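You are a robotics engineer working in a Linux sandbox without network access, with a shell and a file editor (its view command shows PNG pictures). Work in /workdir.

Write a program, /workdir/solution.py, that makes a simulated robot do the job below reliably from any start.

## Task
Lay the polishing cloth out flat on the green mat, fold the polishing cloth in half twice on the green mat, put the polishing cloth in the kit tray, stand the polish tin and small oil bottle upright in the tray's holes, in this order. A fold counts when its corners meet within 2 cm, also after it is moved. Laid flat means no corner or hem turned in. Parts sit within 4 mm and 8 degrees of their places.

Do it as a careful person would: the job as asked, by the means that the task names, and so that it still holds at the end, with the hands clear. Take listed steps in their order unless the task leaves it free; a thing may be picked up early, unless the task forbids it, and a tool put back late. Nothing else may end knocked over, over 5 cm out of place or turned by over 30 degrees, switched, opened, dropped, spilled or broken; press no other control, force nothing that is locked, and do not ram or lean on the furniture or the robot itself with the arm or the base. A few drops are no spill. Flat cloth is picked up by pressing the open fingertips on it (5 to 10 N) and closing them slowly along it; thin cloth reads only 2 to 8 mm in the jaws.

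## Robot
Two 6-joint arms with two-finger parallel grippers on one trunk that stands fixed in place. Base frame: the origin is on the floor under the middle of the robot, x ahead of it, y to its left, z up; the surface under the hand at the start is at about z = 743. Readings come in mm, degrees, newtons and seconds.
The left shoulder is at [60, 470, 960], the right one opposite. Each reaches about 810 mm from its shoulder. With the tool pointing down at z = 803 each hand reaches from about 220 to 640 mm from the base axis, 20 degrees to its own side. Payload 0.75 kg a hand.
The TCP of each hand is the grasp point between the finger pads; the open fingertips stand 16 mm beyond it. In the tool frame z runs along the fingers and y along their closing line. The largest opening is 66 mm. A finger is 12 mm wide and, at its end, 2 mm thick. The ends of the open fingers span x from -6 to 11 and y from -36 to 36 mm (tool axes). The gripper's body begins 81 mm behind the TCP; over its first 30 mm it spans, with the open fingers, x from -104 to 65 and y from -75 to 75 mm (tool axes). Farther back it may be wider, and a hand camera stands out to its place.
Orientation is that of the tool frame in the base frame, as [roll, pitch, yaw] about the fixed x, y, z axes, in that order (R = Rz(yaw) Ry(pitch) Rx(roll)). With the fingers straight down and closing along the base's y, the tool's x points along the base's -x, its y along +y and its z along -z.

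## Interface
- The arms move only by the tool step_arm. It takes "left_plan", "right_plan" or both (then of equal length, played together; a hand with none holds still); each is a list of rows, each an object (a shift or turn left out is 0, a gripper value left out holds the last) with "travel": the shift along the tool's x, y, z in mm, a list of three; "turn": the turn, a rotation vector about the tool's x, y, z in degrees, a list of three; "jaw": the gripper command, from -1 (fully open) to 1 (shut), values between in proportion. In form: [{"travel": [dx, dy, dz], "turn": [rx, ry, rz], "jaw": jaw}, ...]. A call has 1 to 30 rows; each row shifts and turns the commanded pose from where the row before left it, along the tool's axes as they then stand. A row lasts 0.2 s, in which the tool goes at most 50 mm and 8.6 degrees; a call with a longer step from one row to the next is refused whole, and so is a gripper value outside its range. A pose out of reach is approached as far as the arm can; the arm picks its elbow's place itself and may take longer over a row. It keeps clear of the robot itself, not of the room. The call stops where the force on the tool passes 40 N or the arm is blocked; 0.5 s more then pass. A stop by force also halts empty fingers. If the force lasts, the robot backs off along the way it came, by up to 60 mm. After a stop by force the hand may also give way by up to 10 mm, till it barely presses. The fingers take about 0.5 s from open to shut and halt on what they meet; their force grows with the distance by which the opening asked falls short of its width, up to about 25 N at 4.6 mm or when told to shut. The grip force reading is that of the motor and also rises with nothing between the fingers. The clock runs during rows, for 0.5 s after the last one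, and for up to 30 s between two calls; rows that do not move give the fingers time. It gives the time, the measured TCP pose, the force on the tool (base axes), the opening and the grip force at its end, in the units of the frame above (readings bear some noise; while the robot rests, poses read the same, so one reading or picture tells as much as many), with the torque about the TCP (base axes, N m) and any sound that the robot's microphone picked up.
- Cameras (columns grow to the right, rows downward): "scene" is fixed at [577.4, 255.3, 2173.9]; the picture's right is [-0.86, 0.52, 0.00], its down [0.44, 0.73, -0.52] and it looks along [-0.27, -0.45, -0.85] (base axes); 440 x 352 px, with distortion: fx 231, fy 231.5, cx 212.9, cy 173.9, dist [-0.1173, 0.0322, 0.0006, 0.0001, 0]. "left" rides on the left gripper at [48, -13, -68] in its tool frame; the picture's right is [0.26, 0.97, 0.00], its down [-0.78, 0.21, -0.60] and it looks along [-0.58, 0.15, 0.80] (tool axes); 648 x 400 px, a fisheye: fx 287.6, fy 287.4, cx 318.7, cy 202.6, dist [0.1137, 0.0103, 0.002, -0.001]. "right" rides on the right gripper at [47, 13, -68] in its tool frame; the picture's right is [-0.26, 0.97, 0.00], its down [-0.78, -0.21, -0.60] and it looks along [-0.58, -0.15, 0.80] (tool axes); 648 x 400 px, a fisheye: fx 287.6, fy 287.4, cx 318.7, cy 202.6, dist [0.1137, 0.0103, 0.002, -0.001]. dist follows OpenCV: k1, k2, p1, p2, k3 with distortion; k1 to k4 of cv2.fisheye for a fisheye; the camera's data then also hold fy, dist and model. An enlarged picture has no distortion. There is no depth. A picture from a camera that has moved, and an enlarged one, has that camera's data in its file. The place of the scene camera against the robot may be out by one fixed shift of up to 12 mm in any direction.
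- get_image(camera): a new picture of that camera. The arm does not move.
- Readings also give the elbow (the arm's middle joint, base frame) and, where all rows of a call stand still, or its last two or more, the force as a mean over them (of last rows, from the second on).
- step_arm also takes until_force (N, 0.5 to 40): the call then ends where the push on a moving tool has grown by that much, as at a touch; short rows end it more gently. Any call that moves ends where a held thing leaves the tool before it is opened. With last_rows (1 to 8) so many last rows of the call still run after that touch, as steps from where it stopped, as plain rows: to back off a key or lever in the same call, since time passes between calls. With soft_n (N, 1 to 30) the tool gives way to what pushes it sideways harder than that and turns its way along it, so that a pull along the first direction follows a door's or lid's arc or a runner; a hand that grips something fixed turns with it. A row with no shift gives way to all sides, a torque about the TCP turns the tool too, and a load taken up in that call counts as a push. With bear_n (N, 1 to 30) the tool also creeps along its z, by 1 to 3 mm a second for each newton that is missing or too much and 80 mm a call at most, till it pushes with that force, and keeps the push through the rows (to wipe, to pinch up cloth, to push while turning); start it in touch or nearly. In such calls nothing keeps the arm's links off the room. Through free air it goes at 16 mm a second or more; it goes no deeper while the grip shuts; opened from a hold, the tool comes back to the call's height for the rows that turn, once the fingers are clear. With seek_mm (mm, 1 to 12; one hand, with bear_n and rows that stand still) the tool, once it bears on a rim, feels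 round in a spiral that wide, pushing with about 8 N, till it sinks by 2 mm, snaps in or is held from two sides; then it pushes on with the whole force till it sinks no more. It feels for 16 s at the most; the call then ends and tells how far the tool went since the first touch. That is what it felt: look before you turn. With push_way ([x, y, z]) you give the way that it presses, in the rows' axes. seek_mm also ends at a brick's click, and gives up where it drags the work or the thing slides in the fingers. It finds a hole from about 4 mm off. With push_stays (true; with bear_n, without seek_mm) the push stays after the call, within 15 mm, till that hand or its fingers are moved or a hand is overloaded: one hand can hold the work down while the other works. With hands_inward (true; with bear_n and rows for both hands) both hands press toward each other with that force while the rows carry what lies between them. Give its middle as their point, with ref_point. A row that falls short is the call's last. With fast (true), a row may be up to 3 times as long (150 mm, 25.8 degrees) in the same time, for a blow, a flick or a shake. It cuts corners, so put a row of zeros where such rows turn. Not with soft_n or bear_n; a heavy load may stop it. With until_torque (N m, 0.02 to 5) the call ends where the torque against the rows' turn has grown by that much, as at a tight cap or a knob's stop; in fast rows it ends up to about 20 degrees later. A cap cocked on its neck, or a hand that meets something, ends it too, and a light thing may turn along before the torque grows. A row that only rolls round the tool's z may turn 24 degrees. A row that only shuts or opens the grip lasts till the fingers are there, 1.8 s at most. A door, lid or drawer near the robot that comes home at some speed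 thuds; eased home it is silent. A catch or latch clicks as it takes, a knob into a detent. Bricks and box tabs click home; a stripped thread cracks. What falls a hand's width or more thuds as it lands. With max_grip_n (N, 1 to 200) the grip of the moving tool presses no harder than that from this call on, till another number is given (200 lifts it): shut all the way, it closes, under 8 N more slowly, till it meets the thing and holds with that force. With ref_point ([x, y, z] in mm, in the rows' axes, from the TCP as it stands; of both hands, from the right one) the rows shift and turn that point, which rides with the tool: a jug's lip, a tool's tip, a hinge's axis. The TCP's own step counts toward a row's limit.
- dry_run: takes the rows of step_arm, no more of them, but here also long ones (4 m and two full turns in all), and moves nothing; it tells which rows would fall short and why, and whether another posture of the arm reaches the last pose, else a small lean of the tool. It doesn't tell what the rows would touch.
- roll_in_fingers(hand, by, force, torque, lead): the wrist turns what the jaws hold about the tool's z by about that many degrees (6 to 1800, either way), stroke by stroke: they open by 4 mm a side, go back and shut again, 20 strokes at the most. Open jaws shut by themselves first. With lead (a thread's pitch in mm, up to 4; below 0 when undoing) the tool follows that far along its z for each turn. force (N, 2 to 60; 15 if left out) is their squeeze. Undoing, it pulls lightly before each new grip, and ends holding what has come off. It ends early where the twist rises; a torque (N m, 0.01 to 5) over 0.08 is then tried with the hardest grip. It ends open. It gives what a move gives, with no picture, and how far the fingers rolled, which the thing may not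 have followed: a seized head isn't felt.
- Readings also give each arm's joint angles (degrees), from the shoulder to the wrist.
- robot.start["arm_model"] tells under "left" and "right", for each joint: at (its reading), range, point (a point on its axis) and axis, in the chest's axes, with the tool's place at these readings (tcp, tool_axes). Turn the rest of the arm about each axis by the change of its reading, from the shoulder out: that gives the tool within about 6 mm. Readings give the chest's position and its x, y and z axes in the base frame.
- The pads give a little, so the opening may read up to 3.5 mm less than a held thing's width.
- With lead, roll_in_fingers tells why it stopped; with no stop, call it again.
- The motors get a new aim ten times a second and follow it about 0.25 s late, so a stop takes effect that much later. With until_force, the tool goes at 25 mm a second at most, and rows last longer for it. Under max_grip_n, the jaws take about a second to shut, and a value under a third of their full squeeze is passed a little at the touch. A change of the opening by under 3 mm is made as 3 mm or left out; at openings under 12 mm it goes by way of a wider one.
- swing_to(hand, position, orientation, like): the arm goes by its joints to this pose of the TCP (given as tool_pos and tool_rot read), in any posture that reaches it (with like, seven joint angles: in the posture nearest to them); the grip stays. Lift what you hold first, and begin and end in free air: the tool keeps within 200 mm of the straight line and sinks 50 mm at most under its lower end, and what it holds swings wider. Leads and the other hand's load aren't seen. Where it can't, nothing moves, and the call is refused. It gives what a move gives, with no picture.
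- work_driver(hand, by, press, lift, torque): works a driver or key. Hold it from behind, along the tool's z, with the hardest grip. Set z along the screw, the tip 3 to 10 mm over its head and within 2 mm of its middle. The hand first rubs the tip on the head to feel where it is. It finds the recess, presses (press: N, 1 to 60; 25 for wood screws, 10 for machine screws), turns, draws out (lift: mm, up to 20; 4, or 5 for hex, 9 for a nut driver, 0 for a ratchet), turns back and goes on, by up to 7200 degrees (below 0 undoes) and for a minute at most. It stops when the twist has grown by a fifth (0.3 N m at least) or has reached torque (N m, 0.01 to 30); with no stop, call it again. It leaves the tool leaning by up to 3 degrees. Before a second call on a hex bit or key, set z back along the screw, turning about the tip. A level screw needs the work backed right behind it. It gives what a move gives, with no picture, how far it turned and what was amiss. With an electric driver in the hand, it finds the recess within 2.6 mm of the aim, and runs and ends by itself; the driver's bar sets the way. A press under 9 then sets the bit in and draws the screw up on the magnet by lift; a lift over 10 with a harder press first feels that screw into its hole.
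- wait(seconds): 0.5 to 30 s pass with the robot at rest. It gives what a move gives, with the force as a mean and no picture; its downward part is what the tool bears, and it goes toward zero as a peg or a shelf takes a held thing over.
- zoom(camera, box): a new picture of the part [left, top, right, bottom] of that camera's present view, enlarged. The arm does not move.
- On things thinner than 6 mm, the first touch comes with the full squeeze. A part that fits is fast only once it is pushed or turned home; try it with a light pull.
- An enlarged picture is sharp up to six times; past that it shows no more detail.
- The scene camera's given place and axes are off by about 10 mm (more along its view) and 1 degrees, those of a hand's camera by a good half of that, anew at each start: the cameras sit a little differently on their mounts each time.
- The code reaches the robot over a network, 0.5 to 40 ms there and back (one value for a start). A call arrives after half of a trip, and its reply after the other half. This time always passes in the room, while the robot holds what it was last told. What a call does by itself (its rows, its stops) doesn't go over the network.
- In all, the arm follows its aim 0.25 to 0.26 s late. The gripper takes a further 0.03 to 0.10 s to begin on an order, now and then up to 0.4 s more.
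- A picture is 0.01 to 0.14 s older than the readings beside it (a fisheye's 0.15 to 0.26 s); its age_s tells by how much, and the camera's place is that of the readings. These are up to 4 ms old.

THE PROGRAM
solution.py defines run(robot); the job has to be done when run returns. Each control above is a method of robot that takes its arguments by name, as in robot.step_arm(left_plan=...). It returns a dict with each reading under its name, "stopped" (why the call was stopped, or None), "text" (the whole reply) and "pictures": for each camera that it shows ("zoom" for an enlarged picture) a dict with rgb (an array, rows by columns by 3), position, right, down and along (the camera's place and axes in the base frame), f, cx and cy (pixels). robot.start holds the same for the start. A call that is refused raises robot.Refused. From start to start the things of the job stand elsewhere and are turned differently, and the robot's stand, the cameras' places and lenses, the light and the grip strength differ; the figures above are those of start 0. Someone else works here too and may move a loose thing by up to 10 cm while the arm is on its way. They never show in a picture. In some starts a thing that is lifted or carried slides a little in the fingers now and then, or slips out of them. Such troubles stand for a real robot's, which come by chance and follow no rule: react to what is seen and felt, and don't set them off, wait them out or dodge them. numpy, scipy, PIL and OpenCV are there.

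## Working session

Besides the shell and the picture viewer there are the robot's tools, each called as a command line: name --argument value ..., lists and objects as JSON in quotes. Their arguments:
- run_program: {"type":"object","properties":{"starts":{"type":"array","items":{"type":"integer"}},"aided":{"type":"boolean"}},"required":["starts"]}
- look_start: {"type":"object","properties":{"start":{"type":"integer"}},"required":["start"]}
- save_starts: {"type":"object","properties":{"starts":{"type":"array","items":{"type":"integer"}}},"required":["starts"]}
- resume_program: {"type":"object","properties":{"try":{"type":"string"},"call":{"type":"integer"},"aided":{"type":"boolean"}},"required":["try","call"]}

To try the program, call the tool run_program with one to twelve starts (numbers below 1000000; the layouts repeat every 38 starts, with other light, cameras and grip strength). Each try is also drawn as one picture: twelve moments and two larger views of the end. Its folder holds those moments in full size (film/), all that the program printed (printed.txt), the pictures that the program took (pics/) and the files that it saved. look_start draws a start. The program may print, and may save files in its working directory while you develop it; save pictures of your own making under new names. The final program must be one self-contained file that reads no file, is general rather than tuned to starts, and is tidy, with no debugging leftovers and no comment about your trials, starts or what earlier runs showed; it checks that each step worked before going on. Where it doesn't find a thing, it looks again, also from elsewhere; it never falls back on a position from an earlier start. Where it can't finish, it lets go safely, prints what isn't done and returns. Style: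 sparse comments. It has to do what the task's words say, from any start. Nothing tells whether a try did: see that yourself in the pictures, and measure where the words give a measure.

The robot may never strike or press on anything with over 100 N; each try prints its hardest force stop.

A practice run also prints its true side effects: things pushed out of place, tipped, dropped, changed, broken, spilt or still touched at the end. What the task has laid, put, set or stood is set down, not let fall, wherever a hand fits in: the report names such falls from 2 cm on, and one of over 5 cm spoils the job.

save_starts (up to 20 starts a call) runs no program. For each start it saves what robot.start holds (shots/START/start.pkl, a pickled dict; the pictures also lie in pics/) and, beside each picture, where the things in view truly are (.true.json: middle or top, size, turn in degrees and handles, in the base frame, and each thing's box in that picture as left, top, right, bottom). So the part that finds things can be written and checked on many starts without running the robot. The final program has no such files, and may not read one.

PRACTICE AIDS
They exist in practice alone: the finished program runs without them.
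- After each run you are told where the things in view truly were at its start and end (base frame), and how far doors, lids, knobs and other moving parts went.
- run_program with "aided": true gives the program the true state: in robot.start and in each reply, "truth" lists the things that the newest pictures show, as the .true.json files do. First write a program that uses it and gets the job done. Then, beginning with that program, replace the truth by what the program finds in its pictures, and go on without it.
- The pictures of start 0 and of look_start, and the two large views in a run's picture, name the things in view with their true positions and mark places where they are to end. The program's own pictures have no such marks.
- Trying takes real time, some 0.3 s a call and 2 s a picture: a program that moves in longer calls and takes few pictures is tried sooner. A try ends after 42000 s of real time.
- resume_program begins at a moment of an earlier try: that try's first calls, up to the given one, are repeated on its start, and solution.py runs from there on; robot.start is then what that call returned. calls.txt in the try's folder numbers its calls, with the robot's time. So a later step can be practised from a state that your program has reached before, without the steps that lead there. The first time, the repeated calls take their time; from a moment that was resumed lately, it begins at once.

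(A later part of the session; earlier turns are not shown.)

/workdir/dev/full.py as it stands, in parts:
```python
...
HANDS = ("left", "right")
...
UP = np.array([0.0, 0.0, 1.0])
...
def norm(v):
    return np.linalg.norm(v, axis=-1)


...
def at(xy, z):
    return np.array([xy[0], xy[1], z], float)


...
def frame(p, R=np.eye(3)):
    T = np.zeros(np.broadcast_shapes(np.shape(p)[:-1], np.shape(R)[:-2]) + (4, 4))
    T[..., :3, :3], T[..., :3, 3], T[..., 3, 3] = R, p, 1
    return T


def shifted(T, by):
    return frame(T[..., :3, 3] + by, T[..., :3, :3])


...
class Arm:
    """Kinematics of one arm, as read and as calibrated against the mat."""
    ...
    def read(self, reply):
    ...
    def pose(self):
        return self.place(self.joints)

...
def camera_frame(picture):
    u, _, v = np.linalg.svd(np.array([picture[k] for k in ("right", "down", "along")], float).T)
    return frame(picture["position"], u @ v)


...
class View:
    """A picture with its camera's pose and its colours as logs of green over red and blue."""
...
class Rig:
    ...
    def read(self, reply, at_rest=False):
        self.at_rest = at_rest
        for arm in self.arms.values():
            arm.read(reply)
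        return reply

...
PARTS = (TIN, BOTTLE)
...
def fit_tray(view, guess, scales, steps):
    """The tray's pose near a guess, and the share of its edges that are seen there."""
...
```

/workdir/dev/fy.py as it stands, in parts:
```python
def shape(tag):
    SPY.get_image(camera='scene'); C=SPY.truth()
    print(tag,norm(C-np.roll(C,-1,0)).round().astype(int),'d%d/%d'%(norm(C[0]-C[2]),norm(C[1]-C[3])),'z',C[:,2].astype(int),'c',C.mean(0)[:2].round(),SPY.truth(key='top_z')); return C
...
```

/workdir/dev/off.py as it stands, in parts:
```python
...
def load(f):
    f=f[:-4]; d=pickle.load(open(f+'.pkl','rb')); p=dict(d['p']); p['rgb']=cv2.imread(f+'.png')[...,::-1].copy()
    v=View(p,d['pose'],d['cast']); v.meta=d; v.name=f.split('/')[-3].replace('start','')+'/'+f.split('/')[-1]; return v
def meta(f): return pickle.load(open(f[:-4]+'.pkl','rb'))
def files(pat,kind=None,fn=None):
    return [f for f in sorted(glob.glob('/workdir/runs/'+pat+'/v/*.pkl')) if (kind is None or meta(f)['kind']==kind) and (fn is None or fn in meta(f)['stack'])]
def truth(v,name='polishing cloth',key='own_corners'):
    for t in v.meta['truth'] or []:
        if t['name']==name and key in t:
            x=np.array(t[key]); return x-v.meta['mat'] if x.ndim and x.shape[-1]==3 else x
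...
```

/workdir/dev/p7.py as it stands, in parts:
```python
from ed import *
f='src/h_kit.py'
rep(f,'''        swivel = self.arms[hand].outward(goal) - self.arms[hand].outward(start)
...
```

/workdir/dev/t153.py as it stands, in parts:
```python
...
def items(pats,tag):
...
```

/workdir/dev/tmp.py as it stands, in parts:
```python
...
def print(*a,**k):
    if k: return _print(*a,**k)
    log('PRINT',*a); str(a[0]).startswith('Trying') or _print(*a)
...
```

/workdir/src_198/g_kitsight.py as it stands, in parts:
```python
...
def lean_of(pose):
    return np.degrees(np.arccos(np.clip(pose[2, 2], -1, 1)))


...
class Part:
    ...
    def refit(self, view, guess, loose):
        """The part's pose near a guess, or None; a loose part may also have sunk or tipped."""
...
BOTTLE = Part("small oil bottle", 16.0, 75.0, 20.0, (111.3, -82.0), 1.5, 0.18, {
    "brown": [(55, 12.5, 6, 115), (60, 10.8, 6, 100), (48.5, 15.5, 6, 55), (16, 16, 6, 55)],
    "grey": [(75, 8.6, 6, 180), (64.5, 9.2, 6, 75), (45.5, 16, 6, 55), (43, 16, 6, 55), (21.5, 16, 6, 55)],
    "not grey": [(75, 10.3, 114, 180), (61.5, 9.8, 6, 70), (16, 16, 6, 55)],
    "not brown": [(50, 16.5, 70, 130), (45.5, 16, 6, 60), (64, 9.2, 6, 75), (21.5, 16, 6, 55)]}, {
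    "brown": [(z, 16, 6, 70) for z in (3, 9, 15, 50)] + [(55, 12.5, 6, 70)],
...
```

View /workdir/pics/a.png

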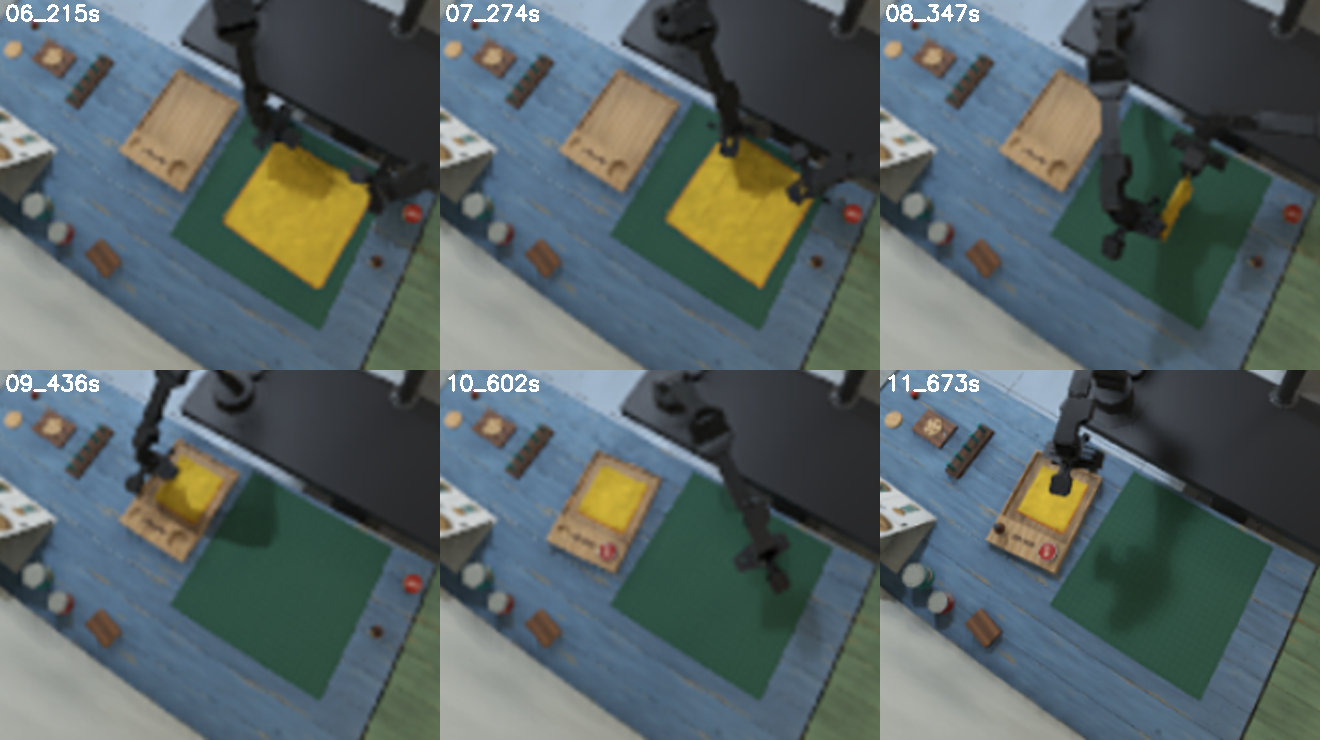

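```bash
cd /workdir; cat > dev/mont.py <<'P'
import cv2,numpy as np,sys,glob
cols=int(sys.argv[1]); W=1560//cols; H=int(W*.62)
c=[]
for a in sys.argv[2:]:
    r,n=a.split(':'); f=glob.glob('/workdir/runs/%s/pics/%03d_*.png'%(r.replace('_','_start'),int(n)))[0]
    i=cv2.imread(f); k=min(W/i.shape[1],H/i.shape[0]); i=cv2.resize(i,None,fx=k,fy=k,interpolation=cv2.INTER_AREA)[:H,:W]
    o=np.zeros((H,W,3),np.uint8); o[:i.shape[0],:i.shape[1]]=i
    c.append(cv2.putText(o,a,(5,18),0,.6,(255,255,255),2))
while len(c)%cols: c.append(c[0]*0)
cv2.imwrite('/workdir/pics/a.png',np.vstack([np.hstack(c[i:i+cols]) for i in range(0,len(c),cols)]))
P
python3 dev/mont.py 3 $(for n in 300 322 326 330 358 362 373 385 389; do echo 199_225:$n; done)
```

```text
(no output)
```

View /workdir/pics/a.png

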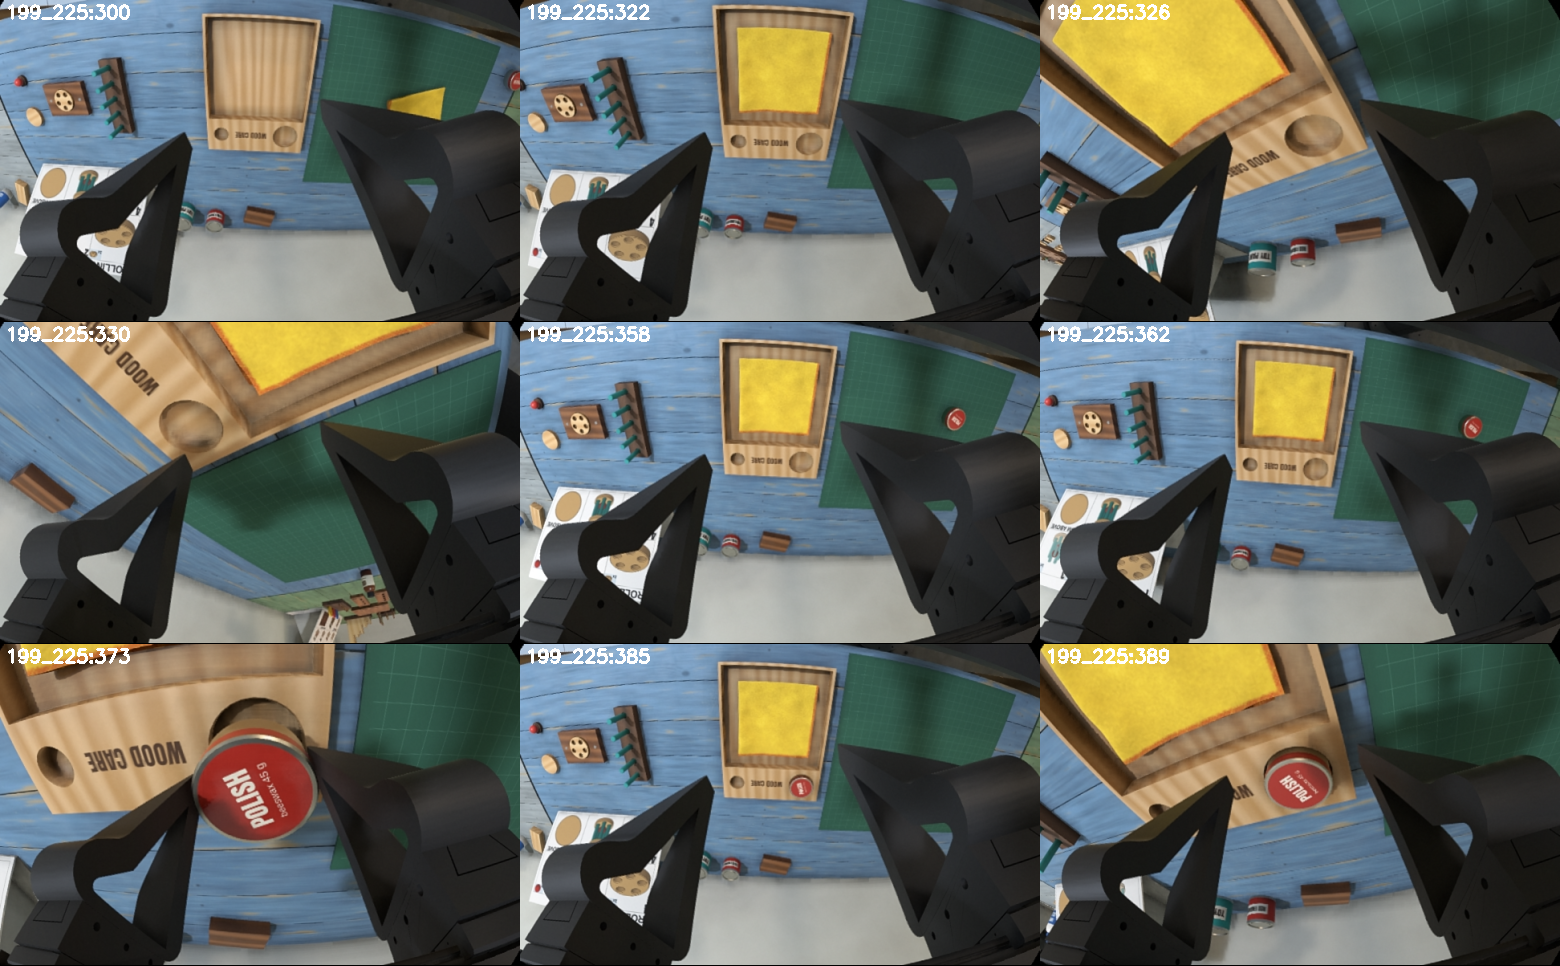

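```bash
cd /workdir; python3 dev/mont.py 3 $(for n in 393 399 411 420 424 476; do echo 199_225:$n; done) $(for n in 277 313 338 373 434 459; do echo 199_223:$n; done); for n in 385 389 393 420; do cut -c1-45 runs/199_start225/pics/${n}_right.json; done
```

```text
{"position": [260.8, -461.4, 1244.4], "right"
{"position": [406.0, -350.2, 909.6], "right":
{"position": [434.6, -455.7, 911.1], "right":
{"position": [260.7, -463.4, 1247.8], "right"
```

View /workdir/pics/a.png

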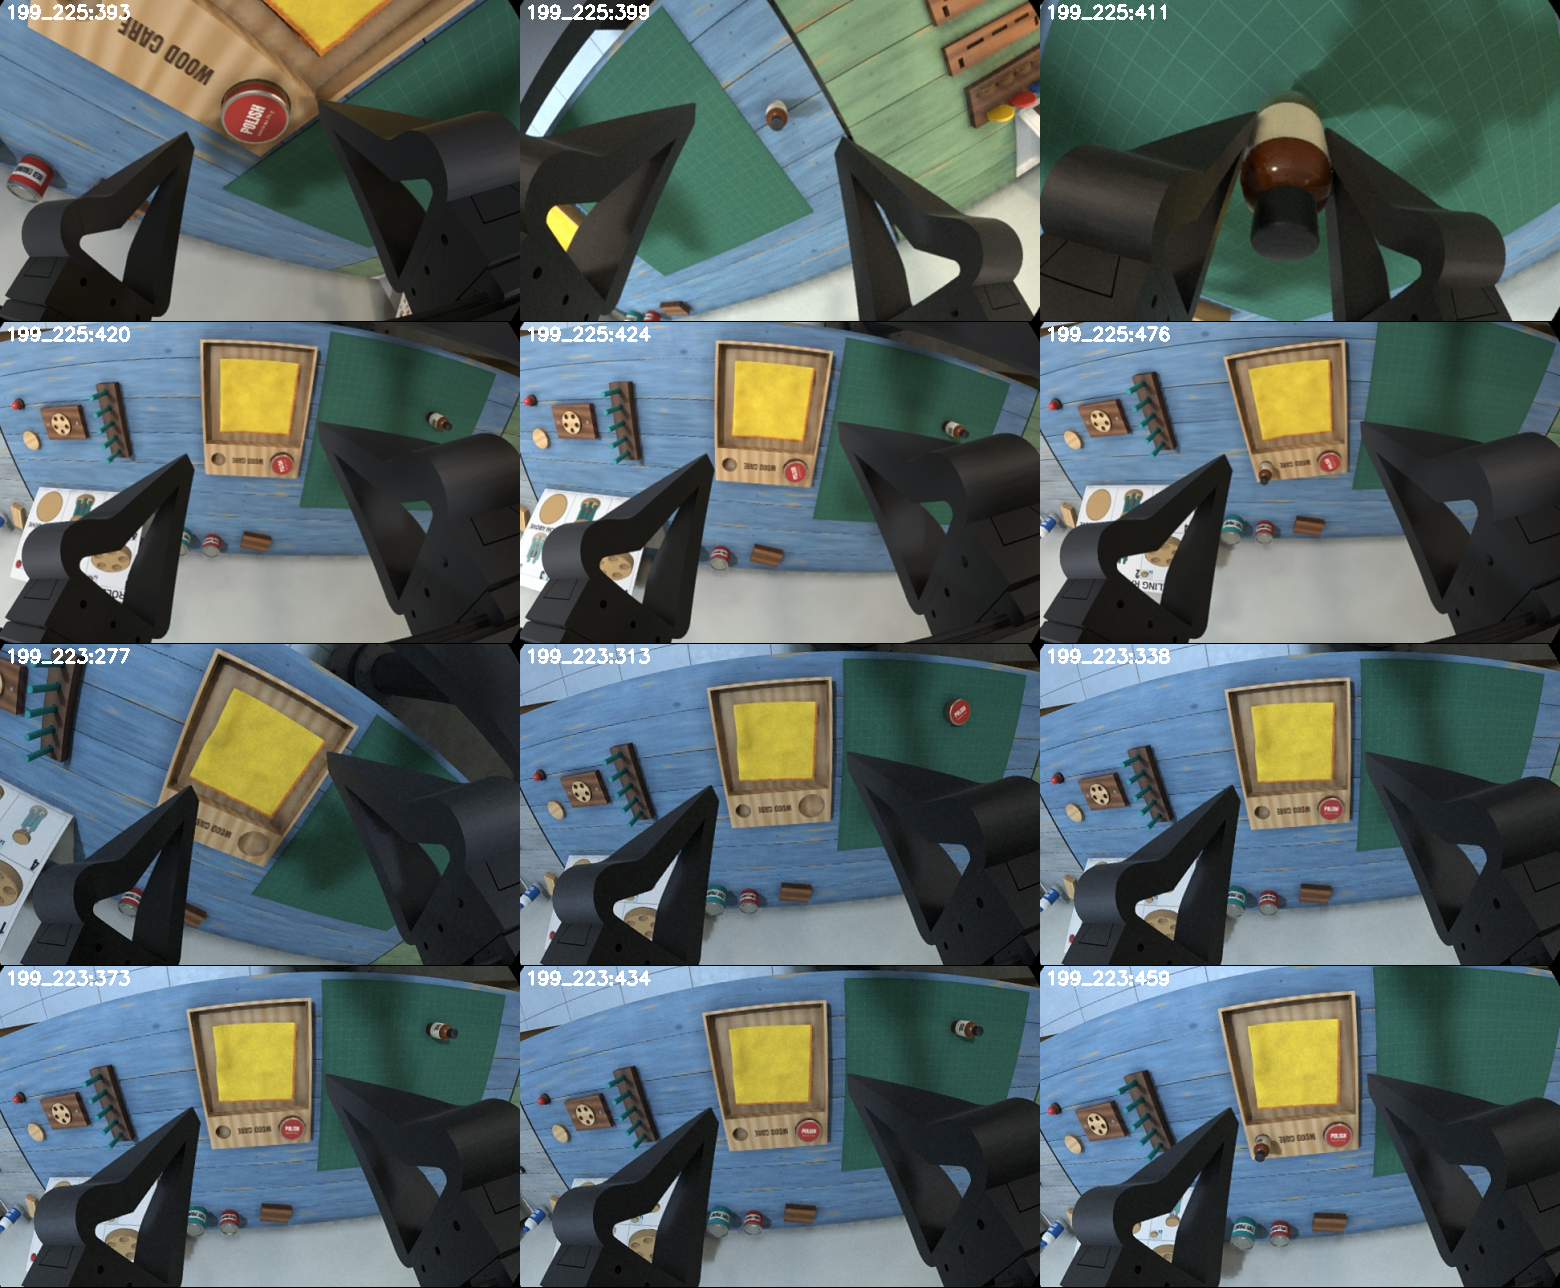

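```bash
cd /workdir; python3 dev/mont.py 4 $(for n in 429 438 442 449; do echo 199_225:$n; done) $(for n in 380 386 394 403 408 415 420 427 444 450 463 468; do echo 199_223:$n; done)
```

```text
(no output)
```

View /workdir/pics/a.png

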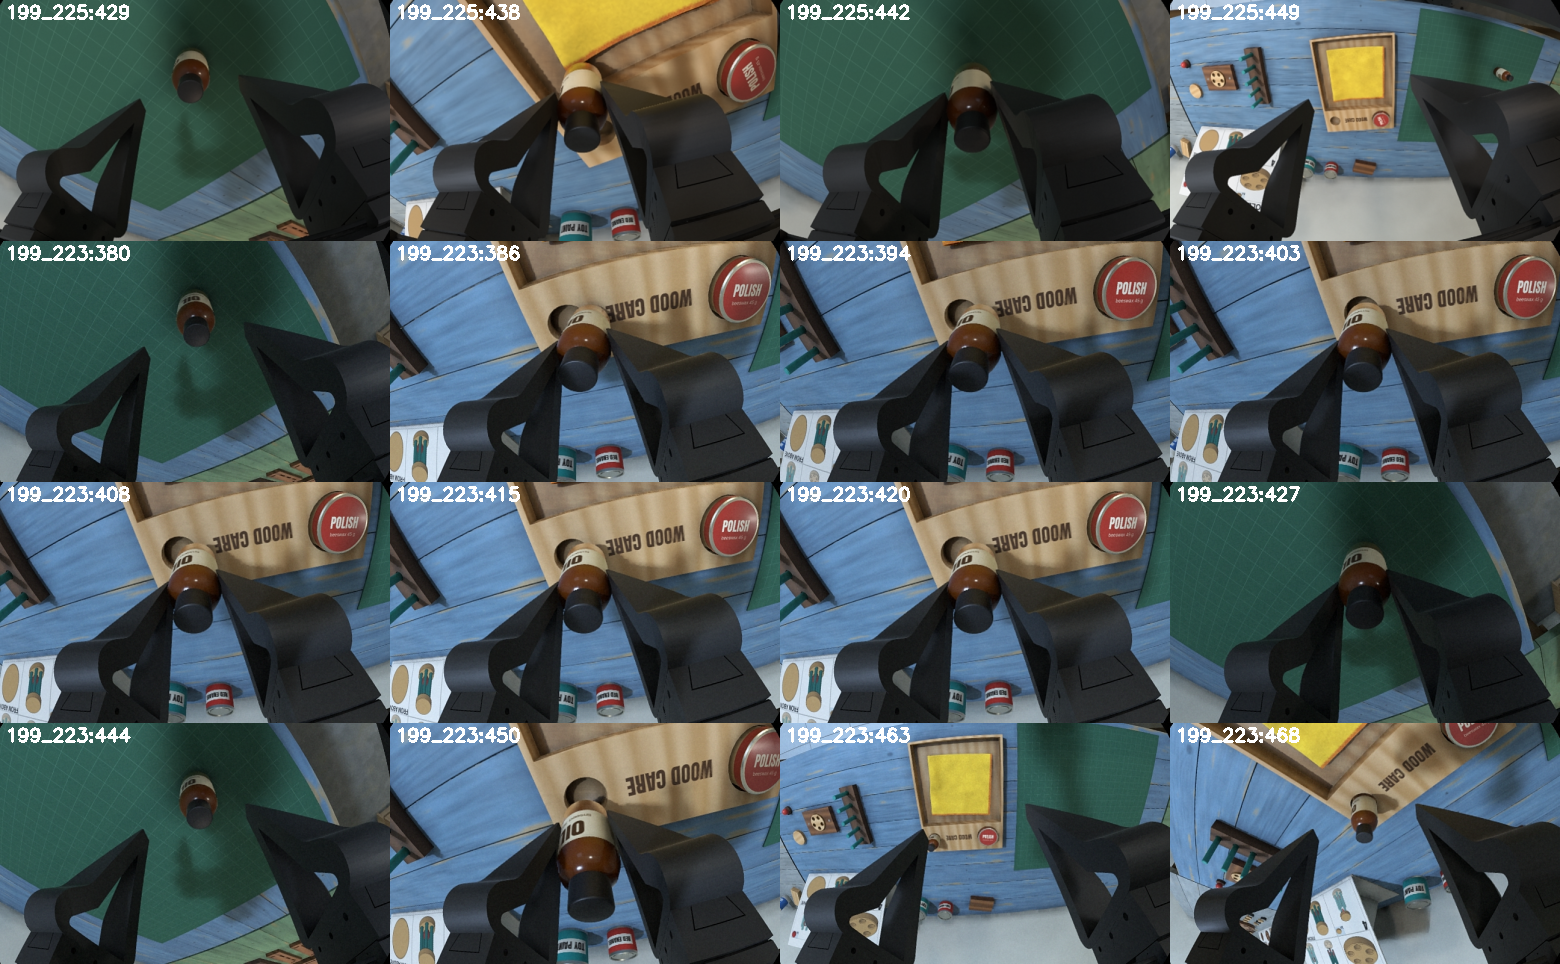

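```bash
cd /workdir; sed -n 1,158p src/g_kitsight.py; sed -n '/^class View/,/def ground/p' src/c_view.py
```

```text
# ---------------------------------------------------------------- seeing the kit

BENCH = -3.0
WORK_DEPTH = 300.0
TRAY_TOP = 27.0
TRAY_FLOOR = 2.0
HOLE_DEPTH = 14.0
TRAY_HALF = np.array([155.0, 116.0])
WELL = np.array([-39.0, 0.0, 0.0])
WELL_HALF = np.array([110.0, 110.0])


def lean_of(pose):
    return np.degrees(np.arccos(np.clip(pose[2, 2], -1, 1)))


def part_colours(view):
    """From 0 to 1, how much each pixel has of the parts' colours, and how little."""
    red = np.clip((-view.over_red - 0.25) / 0.6, 0, 1) * (view.over_blue < 0.7)
    brown = np.clip((-view.over_red - 0.12) / 0.25, 0, 1) * np.clip((view.over_red + 1.2) / 0.2, 0, 1)
    grey = np.exp(-(view.over_red ** 2 + (view.over_blue - 0.15) ** 2) / 0.2 ** 2)
    layers = {"red": red, "brown": brown, "grey": grey}
    return {**layers, **{"not " + colour: 1 - layer for colour, layer in layers.items()}}


class Part:
    """A round thing, known by the colours along some of its rings; its frame has z from the foot to the top."""

    def __init__(self, name, radius, height, grip, hole, play, match, rings, flank=None):
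        self.name, self.radius, self.height, self.grip = name, radius, height, grip
        self.hole, self.play, self.match, self.rings, self.flank = at(hole, TRAY_TOP), play, match, rings, flank

    def sole(self, pose):
        """The point under the part's middle that is level with its lowest edge."""
        return at(apply(pose, self.height / 2 * UP), pose[2, 3] - self.radius * norm(pose[:2, 2]))

    def extent(self, pose):
        """How far the part reaches out sideways from its middle."""
        return self.radius + self.height / 3 * norm(pose[:2, 2])

    def fit(self, view, guesses, freedom, least):
        """The pose that suits the view best, near one of the guesses and with this freedom to shift and turn; or None."""
        layers, pivot = part_colours(view), 0.7 * self.height * UP

        def score(poses):
            facing = bearing((view.pose[:3, 3] - poses[:, None, :3, 3]) @ poses[:, :3, :3])
            shares = []
            for colour, rings in (self.flank if lean_of(guesses[0]) > 60 else self.rings).items():
                z, radius, angle = np.array([(z, radius, side * angle) for z, radius, *arc in rings
                                             for angle in np.arange(*arc, 12) for side in (-1, 1)]).T
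                ring = radius[:, None] * heading(facing + angle)
                points = np.dstack([ring, np.broadcast_to(z, ring.shape[:2])]) @ np.swapaxes(poses[:, :3, :3], 1, 2)
                shares.append(view.sample(layers[colour], points + poses[:, None, :3, 3]).mean(1))
            return np.prod(shares, 0)

        def moved(moves):
            return frame(apply(best, pivot) + moves[..., :3], rot_vec(moves[..., 3:]) @ best[:3, :3]) @ frame(-pivot)

        best = guesses[np.argmax(np.concatenate([score(some) for some in np.array_split(guesses, len(guesses) // 4000 + 1)]))]
        move, quality = climb(lambda moves, _: score(moved(moves)), np.zeros(6), freedom, [1.5, 1, 1, 0.6, 0.4, 0.2])
        return moved(move) if quality > least else None

    def find(self, view, level):
        """The pose of the part, standing or lying on the heights that level gives for points; or None."""
        colour, rings = next(iter(self.rings.items()))
        pixels = np.argwhere(grow(part_colours(view)[colour] > 0.7, 3))[::3, ::-1]

        def spots(height, pitch):
            seen = np.vstack([view.ground(pixels, z + height) for z in (BENCH, TRAY_TOP)])
            near = (norm(seen - view.pose[:3, 3]) < 560) & (seen[:, 0] < WORK_DEPTH)
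            cells = np.unique(np.round(seen[near, :2] / 12), axis=0)
            around = np.mgrid[-12:13:pitch, -12:13:pitch].reshape(2, -1).T
            points = np.unique((12 * cells[:, None] + around).reshape(-1, 2), axis=0)
            return np.c_[points, level(points)]

        feet, middles = spots(rings[0][0], 3), spots(self.radius, 6) + self.radius * UP
        pose = self.fit(view, frame(feet), [1, 1, 0, 0, 0, 0], self.match) if len(feet) else None
        if pose is None and self.flank and len(middles):
            lying = frame(np.zeros(3), rot_z(np.arange(0, 360, 15)) @ rot_y(90)) @ frame(-self.height / 2 * UP)
            pose = self.fit(view, (frame(middles)[:, None] @ lying).reshape(-1, 4, 4), [1, 1, 0, 0, 0, 2], 0.4)
        return pose

    def refit(self, view, guess, loose):
        """The part's pose near a guess, or None; a loose part may also have sunk or tipped."""
        shifts = np.mgrid[-15:16:3, -15:16:3, -18 * loose:3 * loose + 1:3].reshape(3, -1).T
        if not loose:
            return self.fit(view, frame(shifts) @ guess, [1, 1, 0, 0, 0, 0], 0.2)
        tipped = guess @ frame(np.zeros(3), rot_vec(np.mgrid[-18:19:3, -18:19:3, :1].reshape(3, -1).T))
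        return self.fit(view, np.vstack([frame(shifts) @ guess, tipped]), [1, 1, 1.5, 1.5, 1.5, 0], 0.2)


# rings by colour: height, radius, and arc to either side of the direction toward the camera
TIN = Part("polish tin", 27.5, 28.0, 12.5, (111.3, 72.5), 2.0, 0.41, {
    "red": [(28, 21, 6, 180), (28, 23, 6, 180), (28, 23.9, 6, 180)],
    "not red": [(28, 24.9, 6, 180), (28, 26, 6, 180)]})
BOTTLE = Part("small oil bottle", 16.0, 75.0, 20.0, (111.3, -82.0), 1.5, 0.18, {
    "brown": [(55, 12.5, 6, 115), (60, 10.8, 6, 100), (48.5, 15.5, 6, 55), (16, 16, 6, 55)],
    "grey": [(75, 8.6, 6, 180), (64.5, 9.2, 6, 75), (45.5, 16, 6, 55), (43, 16, 6, 55), (21.5, 16, 6, 55)],
    "not grey": [(75, 10.3, 114, 180), (61.5, 9.8, 6, 70), (16, 16, 6, 55)],
    "not brown": [(50, 16.5, 70, 130), (45.5, 16, 6, 60), (64, 9.2, 6, 75), (21.5, 16, 6, 55)]}, {
    "brown": [(z, 16, 6, 70) for z in (3, 9, 15, 50)] + [(55, 12.5, 6, 70)],
    "grey": [(z, 16, 6, 60) for z in (22, 33, 44)] + [(z, 9.2, 6, 60) for z in (68, 73)],
    "not brown": [(z, 19, 84, 90) for z in (3, 9, 15, 50, 55)] + [(z, 16, 6, 40) for z in (22, 44)],
    "not grey": [(z, 19, 84, 90) for z in (22, 33, 44)] + [(z, 12.5, 84, 90) for z in (68, 73)]})
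PARTS = (TIN, BOTTLE)


def outside_well(tray, points):
    """How far points lie outside the tray's well; below 0 inside it."""
    return (np.abs((points - apply(tray, WELL)[:2]) @ tray[:2, :2]) - WELL_HALF).max(-1)


def tray_edges(eye):
    """Points on the tray's edges in its own frame, the way off the wood, and which are its outline."""
    points, normals = [], []
    for centre, half in ((np.zeros(2), TRAY_HALF), (WELL[:2], -WELL_HALF)):
        for normal in np.round(heading(np.arange(4) * 90)):
            points.append(centre + half * (normal + perp(normal) * np.linspace(-0.95, 0.95, 30)[:, None]))
            normals.append(np.tile(normal, (30, 1)))
    for part in (TIN, BOTTLE):
        normals.append(heading(np.arange(30) * 12))
        points.append(part.hole[:2] - (part.radius + part.play) * normals[-1])
    points, normals = np.vstack(points), np.vstack(normals)
    outline = np.arange(len(points)) < 120
    walls = outline & (((eye[:2] - points) * normals).sum(1) > 0)
    return np.c_[points, np.where(walls, BENCH, TRAY_TOP)], np.c_[normals, np.zeros(len(points))], outline


def fit_tray(view, guess, scales, steps):
    """The tray's pose near a guess, and the share of its edges that are seen there."""
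    points, normals, outline = tray_edges(apply(np.linalg.inv(guess), view.pose[:3, 3]))

    def score(moves, step):
        poses = guess @ frame(moves[:, :3], rot_z(moves[:, 3]))
        sides = [(points + side * max(0.7 * step, 0.5) * normals) @ np.swapaxes(poses[:, :3, :3], 1, 2)
                 + poses[:, None, :3, 3] for side in (-1, 1)]
        colour = np.diff([view.sample(view.over_red, side[:, outline]) for side in sides], axis=0)[0]
        shade = -np.diff([view.sample(view.light, side[:, ~outline]) for side in sides], axis=0)[0]
        return np.tanh(np.maximum(np.c_[colour, shade], 0) / 0.2).mean(1)

    move, quality = climb(score, np.zeros(4), scales, steps)
    return guess @ frame(at(move, 0), rot_z(move[3])), quality


def find_tray(view):
    """The tray's pose, with x toward its holes, from a view of all of it; or None."""
    wood = shrink((np.hypot(view.over_red + 0.17, 0.6 * (view.over_blue - 0.36)) < 0.15) & (view.light > 3.9), 1)
    if not wood.any():
        return None
    labels, _ = ndimage.label(grow(wood, 5))
    pixels = np.argwhere(grow(wood & (labels == np.argmax(np.bincount(labels[wood]))), 1))[:, ::-1]
    centre, size, angle = cv2.minAreaRect(view.ground(pixels, TRAY_TOP)[:, :2].astype(np.float32))
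    if np.abs(np.sort(size)[::-1] - 2 * TRAY_HALF).max() > 35:
        return None
    fits = [fit_tray(view, frame(at(centre, 0), rot_z(angle + 90 * (size[1] > size[0]) + turn)),
                     [1, 1, 0, 0.25], [5, 3, 1.5, 0.8, 0.4]) for turn in (0, 180)]
    pose, quality = max(fits, key=lambda fit: fit[1])
    return pose if quality > 0.25 else None
class View:
    """A picture with its camera's pose and its colours as logs of green over red and blue."""

    def __init__(self, picture, pose, cast=None):
        self.rgb = np.asarray(picture["rgb"])
        self.lens = Lens(picture)
        self.pose = pose
        logs = np.log(blur(self.rgb, 0.9) + 3)
        self.light = logs[..., 1]
        chroma = self.light[..., None] - logs[..., ::2]
        sample = chroma[::3, ::3][self.light[::3, ::3] > 3.6] - MAT_CHROMA
        if cast is None:
            green = sample[(np.abs(sample.sum(1)) < 0.24) & (np.abs(sample[:, 0] - sample[:, 1]) < 0.8)]
            cast = np.median(green, 0) if len(green) > 300 else np.zeros(2)
        self.cast = cast
        for radius in (0.12, 0.08):
            near = sample[norm(sample - self.cast) < radius]
            if len(near) > 1000:
                self.cast = np.median(near, 0)
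        chroma = chroma - self.cast.astype(np.float32)
        self.over_red, self.over_blue = chroma[..., 0], chroma[..., 1]
        self.mat = (norm(chroma - MAT_CHROMA) < 0.17) & (self.light > 3.3)

    def project(self, points):
        return self.lens.pixels(apply(np.linalg.inv(self.pose), points))

    def sample(self, layer, points):
        index = np.moveaxis(self.project(points)[..., ::-1], -1, 0)
        return ndimage.map_coordinates(layer, index, order=1, mode="nearest")

    def ground(self, pixels, z=0.0):
```

```bash
cd /workdir; d=runs/199_start226; ls $d/pics/*.png | xargs -n1 basename | sed 's/.png//' | sort -n | awk -F_ '$1>40 && $1<330 {printf "%d%s ",$1,substr($2,1,1)}'
```

```text
45r 46z 49r 50z 54l 55r 58l 59r 60z 61z 65l 66r 82r 96r 117l 118r 122l 123r 124z 125z 128l 129r 130z 131z 135l 136r 137z 138z 141l 142r 143z 144z 147l 148r 149z 150z 154l 155r 156z 157z 160l 161r 162z 163z 166l 167r 168z 169z 173l 174r 175z 176z 179l 180r 181z 182z 185l 186r 187z 188z 192l 193r 194z 195z 198l 199r 200z 201z 206l 207r 225l 226r 229l 230r 231z 232z 237l 238r 250l 251r 272l 273r 274z 275z 278l 279r 297l 298r 301l 302r 303z 304z 
```

```bash
cd /workdir; python3 dev/mont.py 3 $(for n in 58 59 122 123 198 199 206 207 229; do echo 199_226:$n; done); cat dev/off.py | head -50; grep -n "def fresh" -A4 src/e_clothsight.py; for n in 122_left 123_right 192_left 193_right 198_left 199_right 206_left 207_right; do cut -c1-140 runs/199_start226/pics/${n}.json; done
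```

```text
import sys,glob,pickle,os,time
sys.path.insert(0,'/workdir'); sys.path.insert(0,'/workdir/dev')
from full import *
from mont import mont
np.set_printoptions(precision=2,suppress=True,linewidth=190)
def load(f):
    f=f[:-4]; d=pickle.load(open(f+'.pkl','rb')); p=dict(d['p']); p['rgb']=cv2.imread(f+'.png')[...,::-1].copy()
    v=View(p,d['pose'],d['cast']); v.meta=d; v.name=f.split('/')[-3].replace('start','')+'/'+f.split('/')[-1]; return v
def meta(f): return pickle.load(open(f[:-4]+'.pkl','rb'))
def files(pat,kind=None,fn=None):
    return [f for f in sorted(glob.glob('/workdir/runs/'+pat+'/v/*.pkl')) if (kind is None or meta(f)['kind']==kind) and (fn is None or fn in meta(f)['stack'])]
def truth(v,name='polishing cloth',key='own_corners'):
    for t in v.meta['truth'] or []:
        if t['name']==name and key in t:
            x=np.array(t[key]); return x-v.meta['mat'] if x.ndim and x.shape[-1]==3 else x
def line(im,v,a,b,col,n=60):
    for u in v.project(np.linspace(a,b,n)): cv2.circle(im,(int(u[0]),int(u[1])),1,col,-1)
def show(ims,cols,w,h,labels=None,name='a'): cv2.imwrite('/workdir/pics/%s.png'%name,mont(ims,cols,w,h,labels))
def sends(run):
    f=open('/workdir/runs/%s/send.pkl'%run,'rb'); o=[]
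    while 1:
        try: o.append(pickle.load(f))
        except EOFError: return o
import types,full
_m=types.ModuleType('devmod'); sys.modules['devmod']=_m; _m.__dict__.update(full.__dict__)
def rig_of(run,k=-1):
    f=sorted(glob.glob('/workdir/runs/%s/ck_*.pkl'%run),key=lambda f:int(f.split('_')[-1][:-4]))[k]
    r=Rig.__new__(Rig); r.__dict__.update(pickle.load(open(f,'rb'))[0])
    for a in r.arms.values():
        if not hasattr(a,'low'): a.low=np.maximum(a.limits[:,0]+4,[-120,-30,32,-100,14,-168]); a.high=np.minimum(a.limits[:,1]-2,[120,70,165,100,124,168])
    return r
def yt(T): return int(bearing(-T[:2,0])),int(np.degrees(np.arccos(-T[2,2])))
import json
def ideal(s):
    st=pickle.load(open('/workdir/shots/%d/start.pkl'%s,'rb')); rig=Rig(types.SimpleNamespace(start=st)); T={}
    for f in glob.glob('/workdir/shots/%d/pics/*.true.json'%s):
        for t in json.load(open(f))['things']: T.setdefault(t['name'],{}).update(t)
    if 'green mat' not in T: return None
    mat=np.array(T['green mat']['top']); rig.mat=mat
    for a in rig.arms.values(): a.base=frame(-mat); a.goal=a.solve(a.home)
    for n in('polish tin','small oil bottle'):
        if n in T: t=T[n]; rig.things[n]=((np.array(t['centre'])-mat)[:2],np.array(t['size'][:2])/2,t['foot_top_z'][1]-743)
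    rig.things['tray']=(np.array([-40,-385.]),np.array([155,116.]),27); return rig
123:    def fresh(self, shunned):
124-        """Weights that are low near these points."""
125-        return np.prod([1 - 0.6 * (norm(self.points - point) < 15) for point in shunned], 0)
126-
127-    def hold(self, index, sense):
{"position": [177.8, 109.5, 1116.3], "right": [0.4178, 0.9085, 0.0064], "down": [0.6351, -0.2971, 0.713], "along": [0.6497, -0.2938, -0.7011
{"position": [309.3, -134.1, 1189.5], "right": [-0.8156, 0.5785, 0.0129], "down": [0.4525, 0.6238, 0.6372], "along": [0.3605, 0.5256, -0.770
{"position": [176.5, 111.0, 1121.2], "right": [0.412, 0.9112, 0.002], "down": [0.6272, -0.2853, 0.7248], "along": [0.661, -0.2973, -0.689], 
{"position": [310.0, -136.5, 1197.0], "right": [-0.8157, 0.5782, 0.0179], "down": [0.4486, 0.6125, 0.6508], "along": [0.3653, 0.539, -0.759]
{"position": [176.6, 110.3, 1120.9], "right": [0.4128, 0.9108, -0.0016], "down": [0.6255, -0.2822, 0.7275], "along": [0.6621, -0.3013, -0.68
{"position": [310.9, -135.8, 1193.5], "right": [-0.8118, 0.5836, 0.0147], "down": [0.4526, 0.6132, 0.6473], "along": [0.3689, 0.5322, -0.762
{"position": [262.5, 78.7, 906.4], "right": [-0.9619, 0.2616, 0.0799], "down": [0.2703, 0.9534, 0.1338], "along": [-0.0413, 0.1504, -0.9878]
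{"position": [277.8, -82.7, 867.7], "right": [-0.9749, -0.2079, 0.0799], "down": [-0.035, 0.4971, 0.867], "along": [-0.2199, 0.8424, -0.4919
```

View /workdir/pics/a.png

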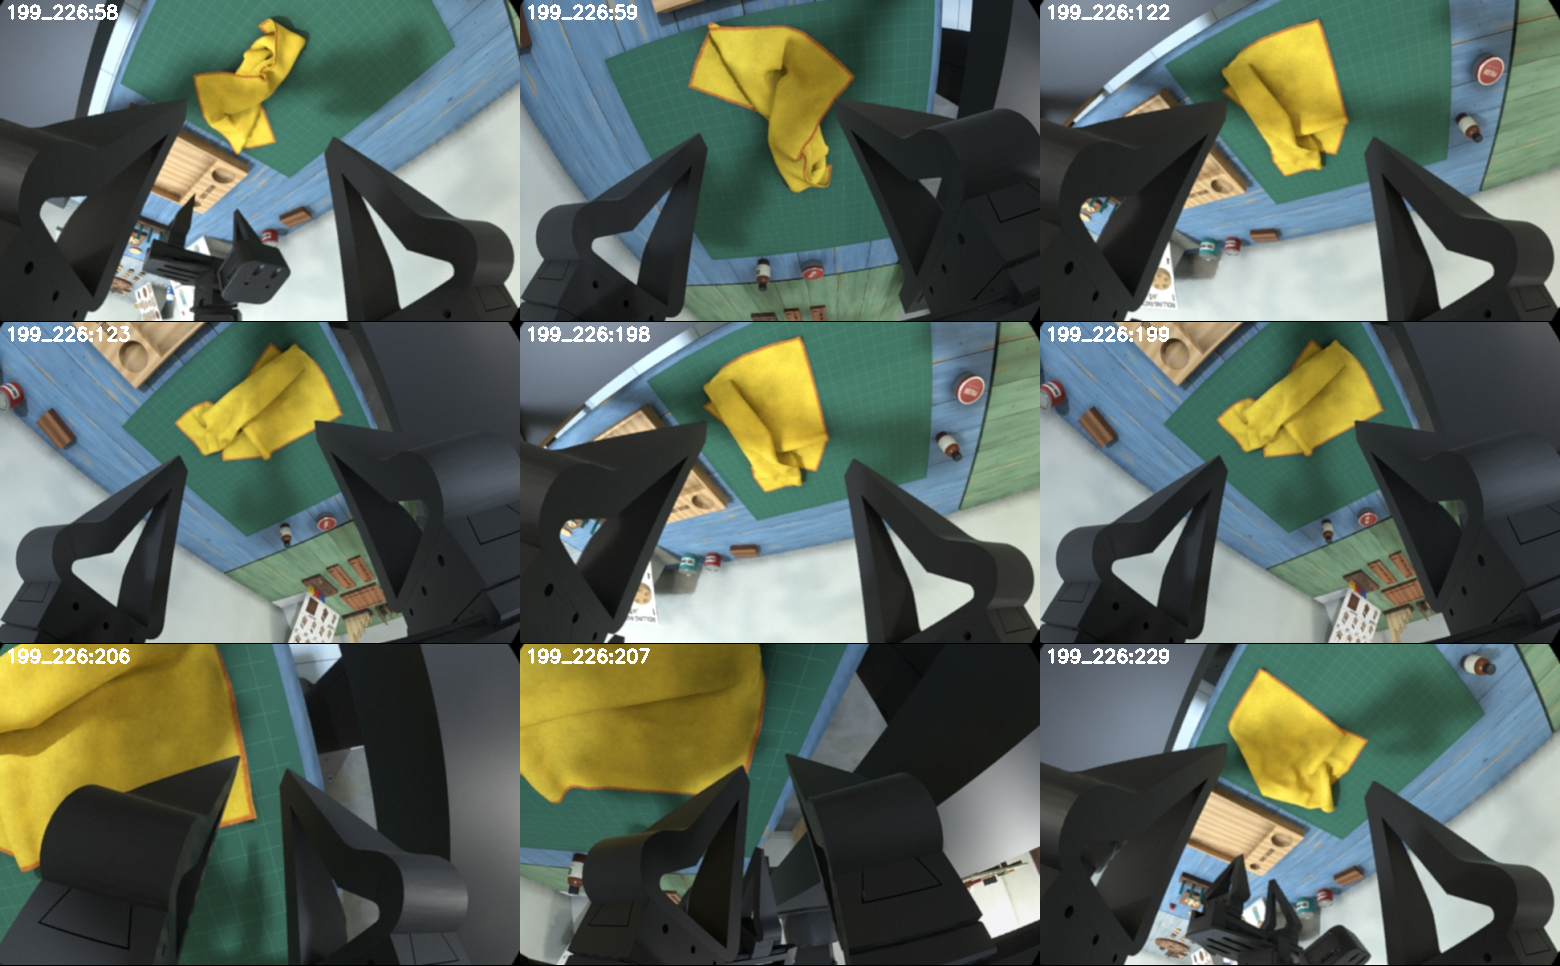

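```bash
cd /workdir; python3 - <<'P'
import re
def rep(f,a,b,n=1):
    s=open(f).read(); assert s.count(a)==n,(f,a,s.count(a)); open(f,'w').write(s.replace(a,b))
g='src/g_kitsight.py'; h='src/h_kit.py'; c='src/f_cloth.py'
rep(g,'''    def refit(self, view, guess, loose):
        """The part's pose near a guess, or None; a loose part may also have sunk or tipped."""
        shifts = np.mgrid[-15:16:3, -15:16:3, -18 * loose:3 * loose + 1:3].reshape(3, -1).T''','''    def refit(self, view, guess, loose, depth=18):
        """The part's pose near a guess, or None; a loose part may also have tipped, or sunk this deep."""
        shifts = np.mgrid[-15:16:3, -15:16:3, -depth * loose:3 * loose + 1:3].reshape(3, -1).T''')
P
./build.sh; cd dev; cat > t210.py <<'P'
from off import *
st=pickle.load(open('/workdir/shots/0/start.pkl','rb')); mounts={h:Arm(h,st).mount for h in HANDS}
def pic(s,n):
    f=glob.glob('/workdir/runs/199_start%d/pics/%03d_*.json'%(s,n))[0]; p=json.load(open(f)); p['rgb']=cv2.imread(f[:-4]+'png')[...,::-1].copy()
    return View(p,camera_frame(p)),f.split('_')[-1][:-5]
for s,n in[(225,411),(225,438),(225,442),(225,465),(223,365),(223,386),(223,403),(223,427),(223,450)]:
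    v,h=pic(s,n); H=v.pose@np.linalg.inv(mounts[h]); g=frame(H[:3,3]-20*UP)
    o=[]
    for d in(18,42):
        t=time.time(); r=BOTTLE.refit(v,g,True,d); o.append(None if r is None else ((r-g)[:3,3].round(),round(lean_of(r))))
    print(s,n,o,round(time.time()-t,2))
fs=[f for r in('198','195','194') for f in files(r+'_*',fn='check_grip')]; print(len(fs), meta(fs[0]).keys())
P
python3 t210.py
```

```text
Traceback (most recent call last):
  File "/workdir/dev/t210.py", line 1, in <module>
    from off import *
  File "/workdir/dev/off.py", line 4, in <module>
    from mont import mont
  File "/workdir/dev/mont.py", line 2, in <module>
    cols=int(sys.argv[1]); W=1560//cols; H=int(W*.62)
             ~~~~~~~~^^^
IndexError: list index out of range
```

```bash
cd /workdir/dev; mv mont.py pm.py; cat > mont.py <<'P'
import cv2,numpy as np
def mont(ims,cols,W,H,labels=None):
    c=[]
    for k,i in enumerate(ims):
        f=min(W/i.shape[1],H/i.shape[0]); i=cv2.resize(i,None,fx=f,fy=f,interpolation=cv2.INTER_AREA)[:H,:W]
        o=np.zeros((H,W,3),np.uint8); o[:i.shape[0],:i.shape[1]]=i
        c.append(cv2.putText(o,labels[k],(5,18),0,.55,(255,255,255),2) if labels else o)
    while len(c)%cols: c.append(c[0]*0)
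    return np.vstack([np.hstack(c[i:i+cols]) for i in range(0,len(c),cols)])
P
python3 t210.py
```

```text
225 411 [(array([-1., -6., -5.]), 5), (array([-1., -6., -5.]), 5)] 0.99
225 438 [(array([  6.,  -4., -32.]), 3), (array([  6.,  -4., -35.]), 4)] 0.91
225 442 [(array([  5.,   3., -32.]), 3), (array([  6.,   3., -37.]), 5)] 0.95
225 465 [(array([  4.,  -3., -12.]), 2), (array([  4.,  -3., -12.]), 2)] 0.95
223 365 [(array([ 5., -3., -2.]), 2), (array([ 5., -3., -2.]), 2)] 0.97
223 386 [None, (array([ 11.,   3., -32.]), 6)] 1.0
223 403 [(array([  2.,  -6., -29.]), 9), (array([  3.,  -7., -33.]), 9)] 0.94
223 427 [(array([  3.,   4., -31.]), 2), (array([  5.,   3., -36.]), 4)] 1.02
223 450 [(array([11., -1., -8.]), 4), (array([11., -1., -8.]), 4)] 1.1
139 dict_keys(['p', 'pose', 'cast', 'hand', 'kind', 'truth', 'mat', 'arms', 'stack'])
```

```bash
cd /workdir/dev; cat > t211.py <<'P'
from off import *
st=pickle.load(open('/workdir/shots/0/start.pkl','rb')); mounts={h:Arm(h,st).mount for h in HANDS}
fs=[f for r in('198','195','194') for f in files(r+'_*',fn='check_grip')]
D=[];I=[];W=[];rng=np.random.default_rng(0)
for f in fs[int(sys.argv[1])::2]:
    v=load(f); H=v.pose@np.linalg.inv(mounts[v.meta['hand']])
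    c={p:truth(v,p.name,'centre') for p in PARTS}; c={p:x for p,x in c.items() if x is not None}
    if not c: continue
    p=min(c,key=lambda p:norm(c[p]-H[:3,3]))
    g=frame(at(H[:2,3],H[2,3]-p.grip))
    a,b=p.refit(v,g,True,18),p.refit(v,g,True,36)
    if a is None or b is None: print(v.name,p.name,a is None,b is None); continue
    D.append(norm((a-b)[:3,3]))
    if D[-1]>.5: print(v.name,p.name,(a-g)[:3,3],(b-g)[:3,3],c[p]-p.height/2*UP-g[:3,3])
    b2=p.refit(v,b,True,36); I.append(norm((b2-b)[:3,3]))
    t=truth(v,'kit tray','centre')
    if t is not None and 'insert' in v.meta['stack']:
        T=frame(at(t,0)); n,q=fit_tray(v,T,[1,1,0,0],[1.5,.8,.4,.2]); r=[]
        for off in([0,0],rng.uniform(-16,16,2)):
            w,q2=fit_tray(v,shifted(T,at(off,0)),[1,1,0,0],[6,3,1.5,.8,.4,.2]); r+=[norm((w-n)[:2,3]),q2]
        W.append([q,*r])
print(len(D),np.percentile(I,[50,90,100])); W=np.array(W); print(len(W)); print(np.percentile(W,[0,50,90,100],axis=0)); print(W[(W[:,1]>.5)|(W[:,3]>.5)])
P
(timeout 400 python3 t211.py 0 > o0.txt 2>&1 & timeout 400 python3 t211.py 1 > o1.txt 2>&1; wait); cat o0.txt o1.txt
```

```text
198_211/0614_right small oil bottle True True
69 [0.   0.48 3.97]
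21
[[0.17 0.   0.17 0.02 0.17]
 [0.25 0.   0.25 0.11 0.25]
 [0.28 0.   0.28 0.2  0.28]
 [0.3  0.   0.3  0.23 0.3 ]]
[]
198_217/0648_right small oil bottle True True
68 [ 0.    0.27 13.76]
22
[[ 0.2   0.    0.18  0.03  0.2 ]
 [ 0.27  0.    0.27  0.11  0.27]
 [ 0.29  0.    0.29  0.19  0.29]
 [ 0.31 14.6   0.31  8.65  0.3 ]]
[[ 0.25  9.2   0.21  8.65  0.21]
 [ 0.24 14.6   0.18  0.1   0.25]]
```

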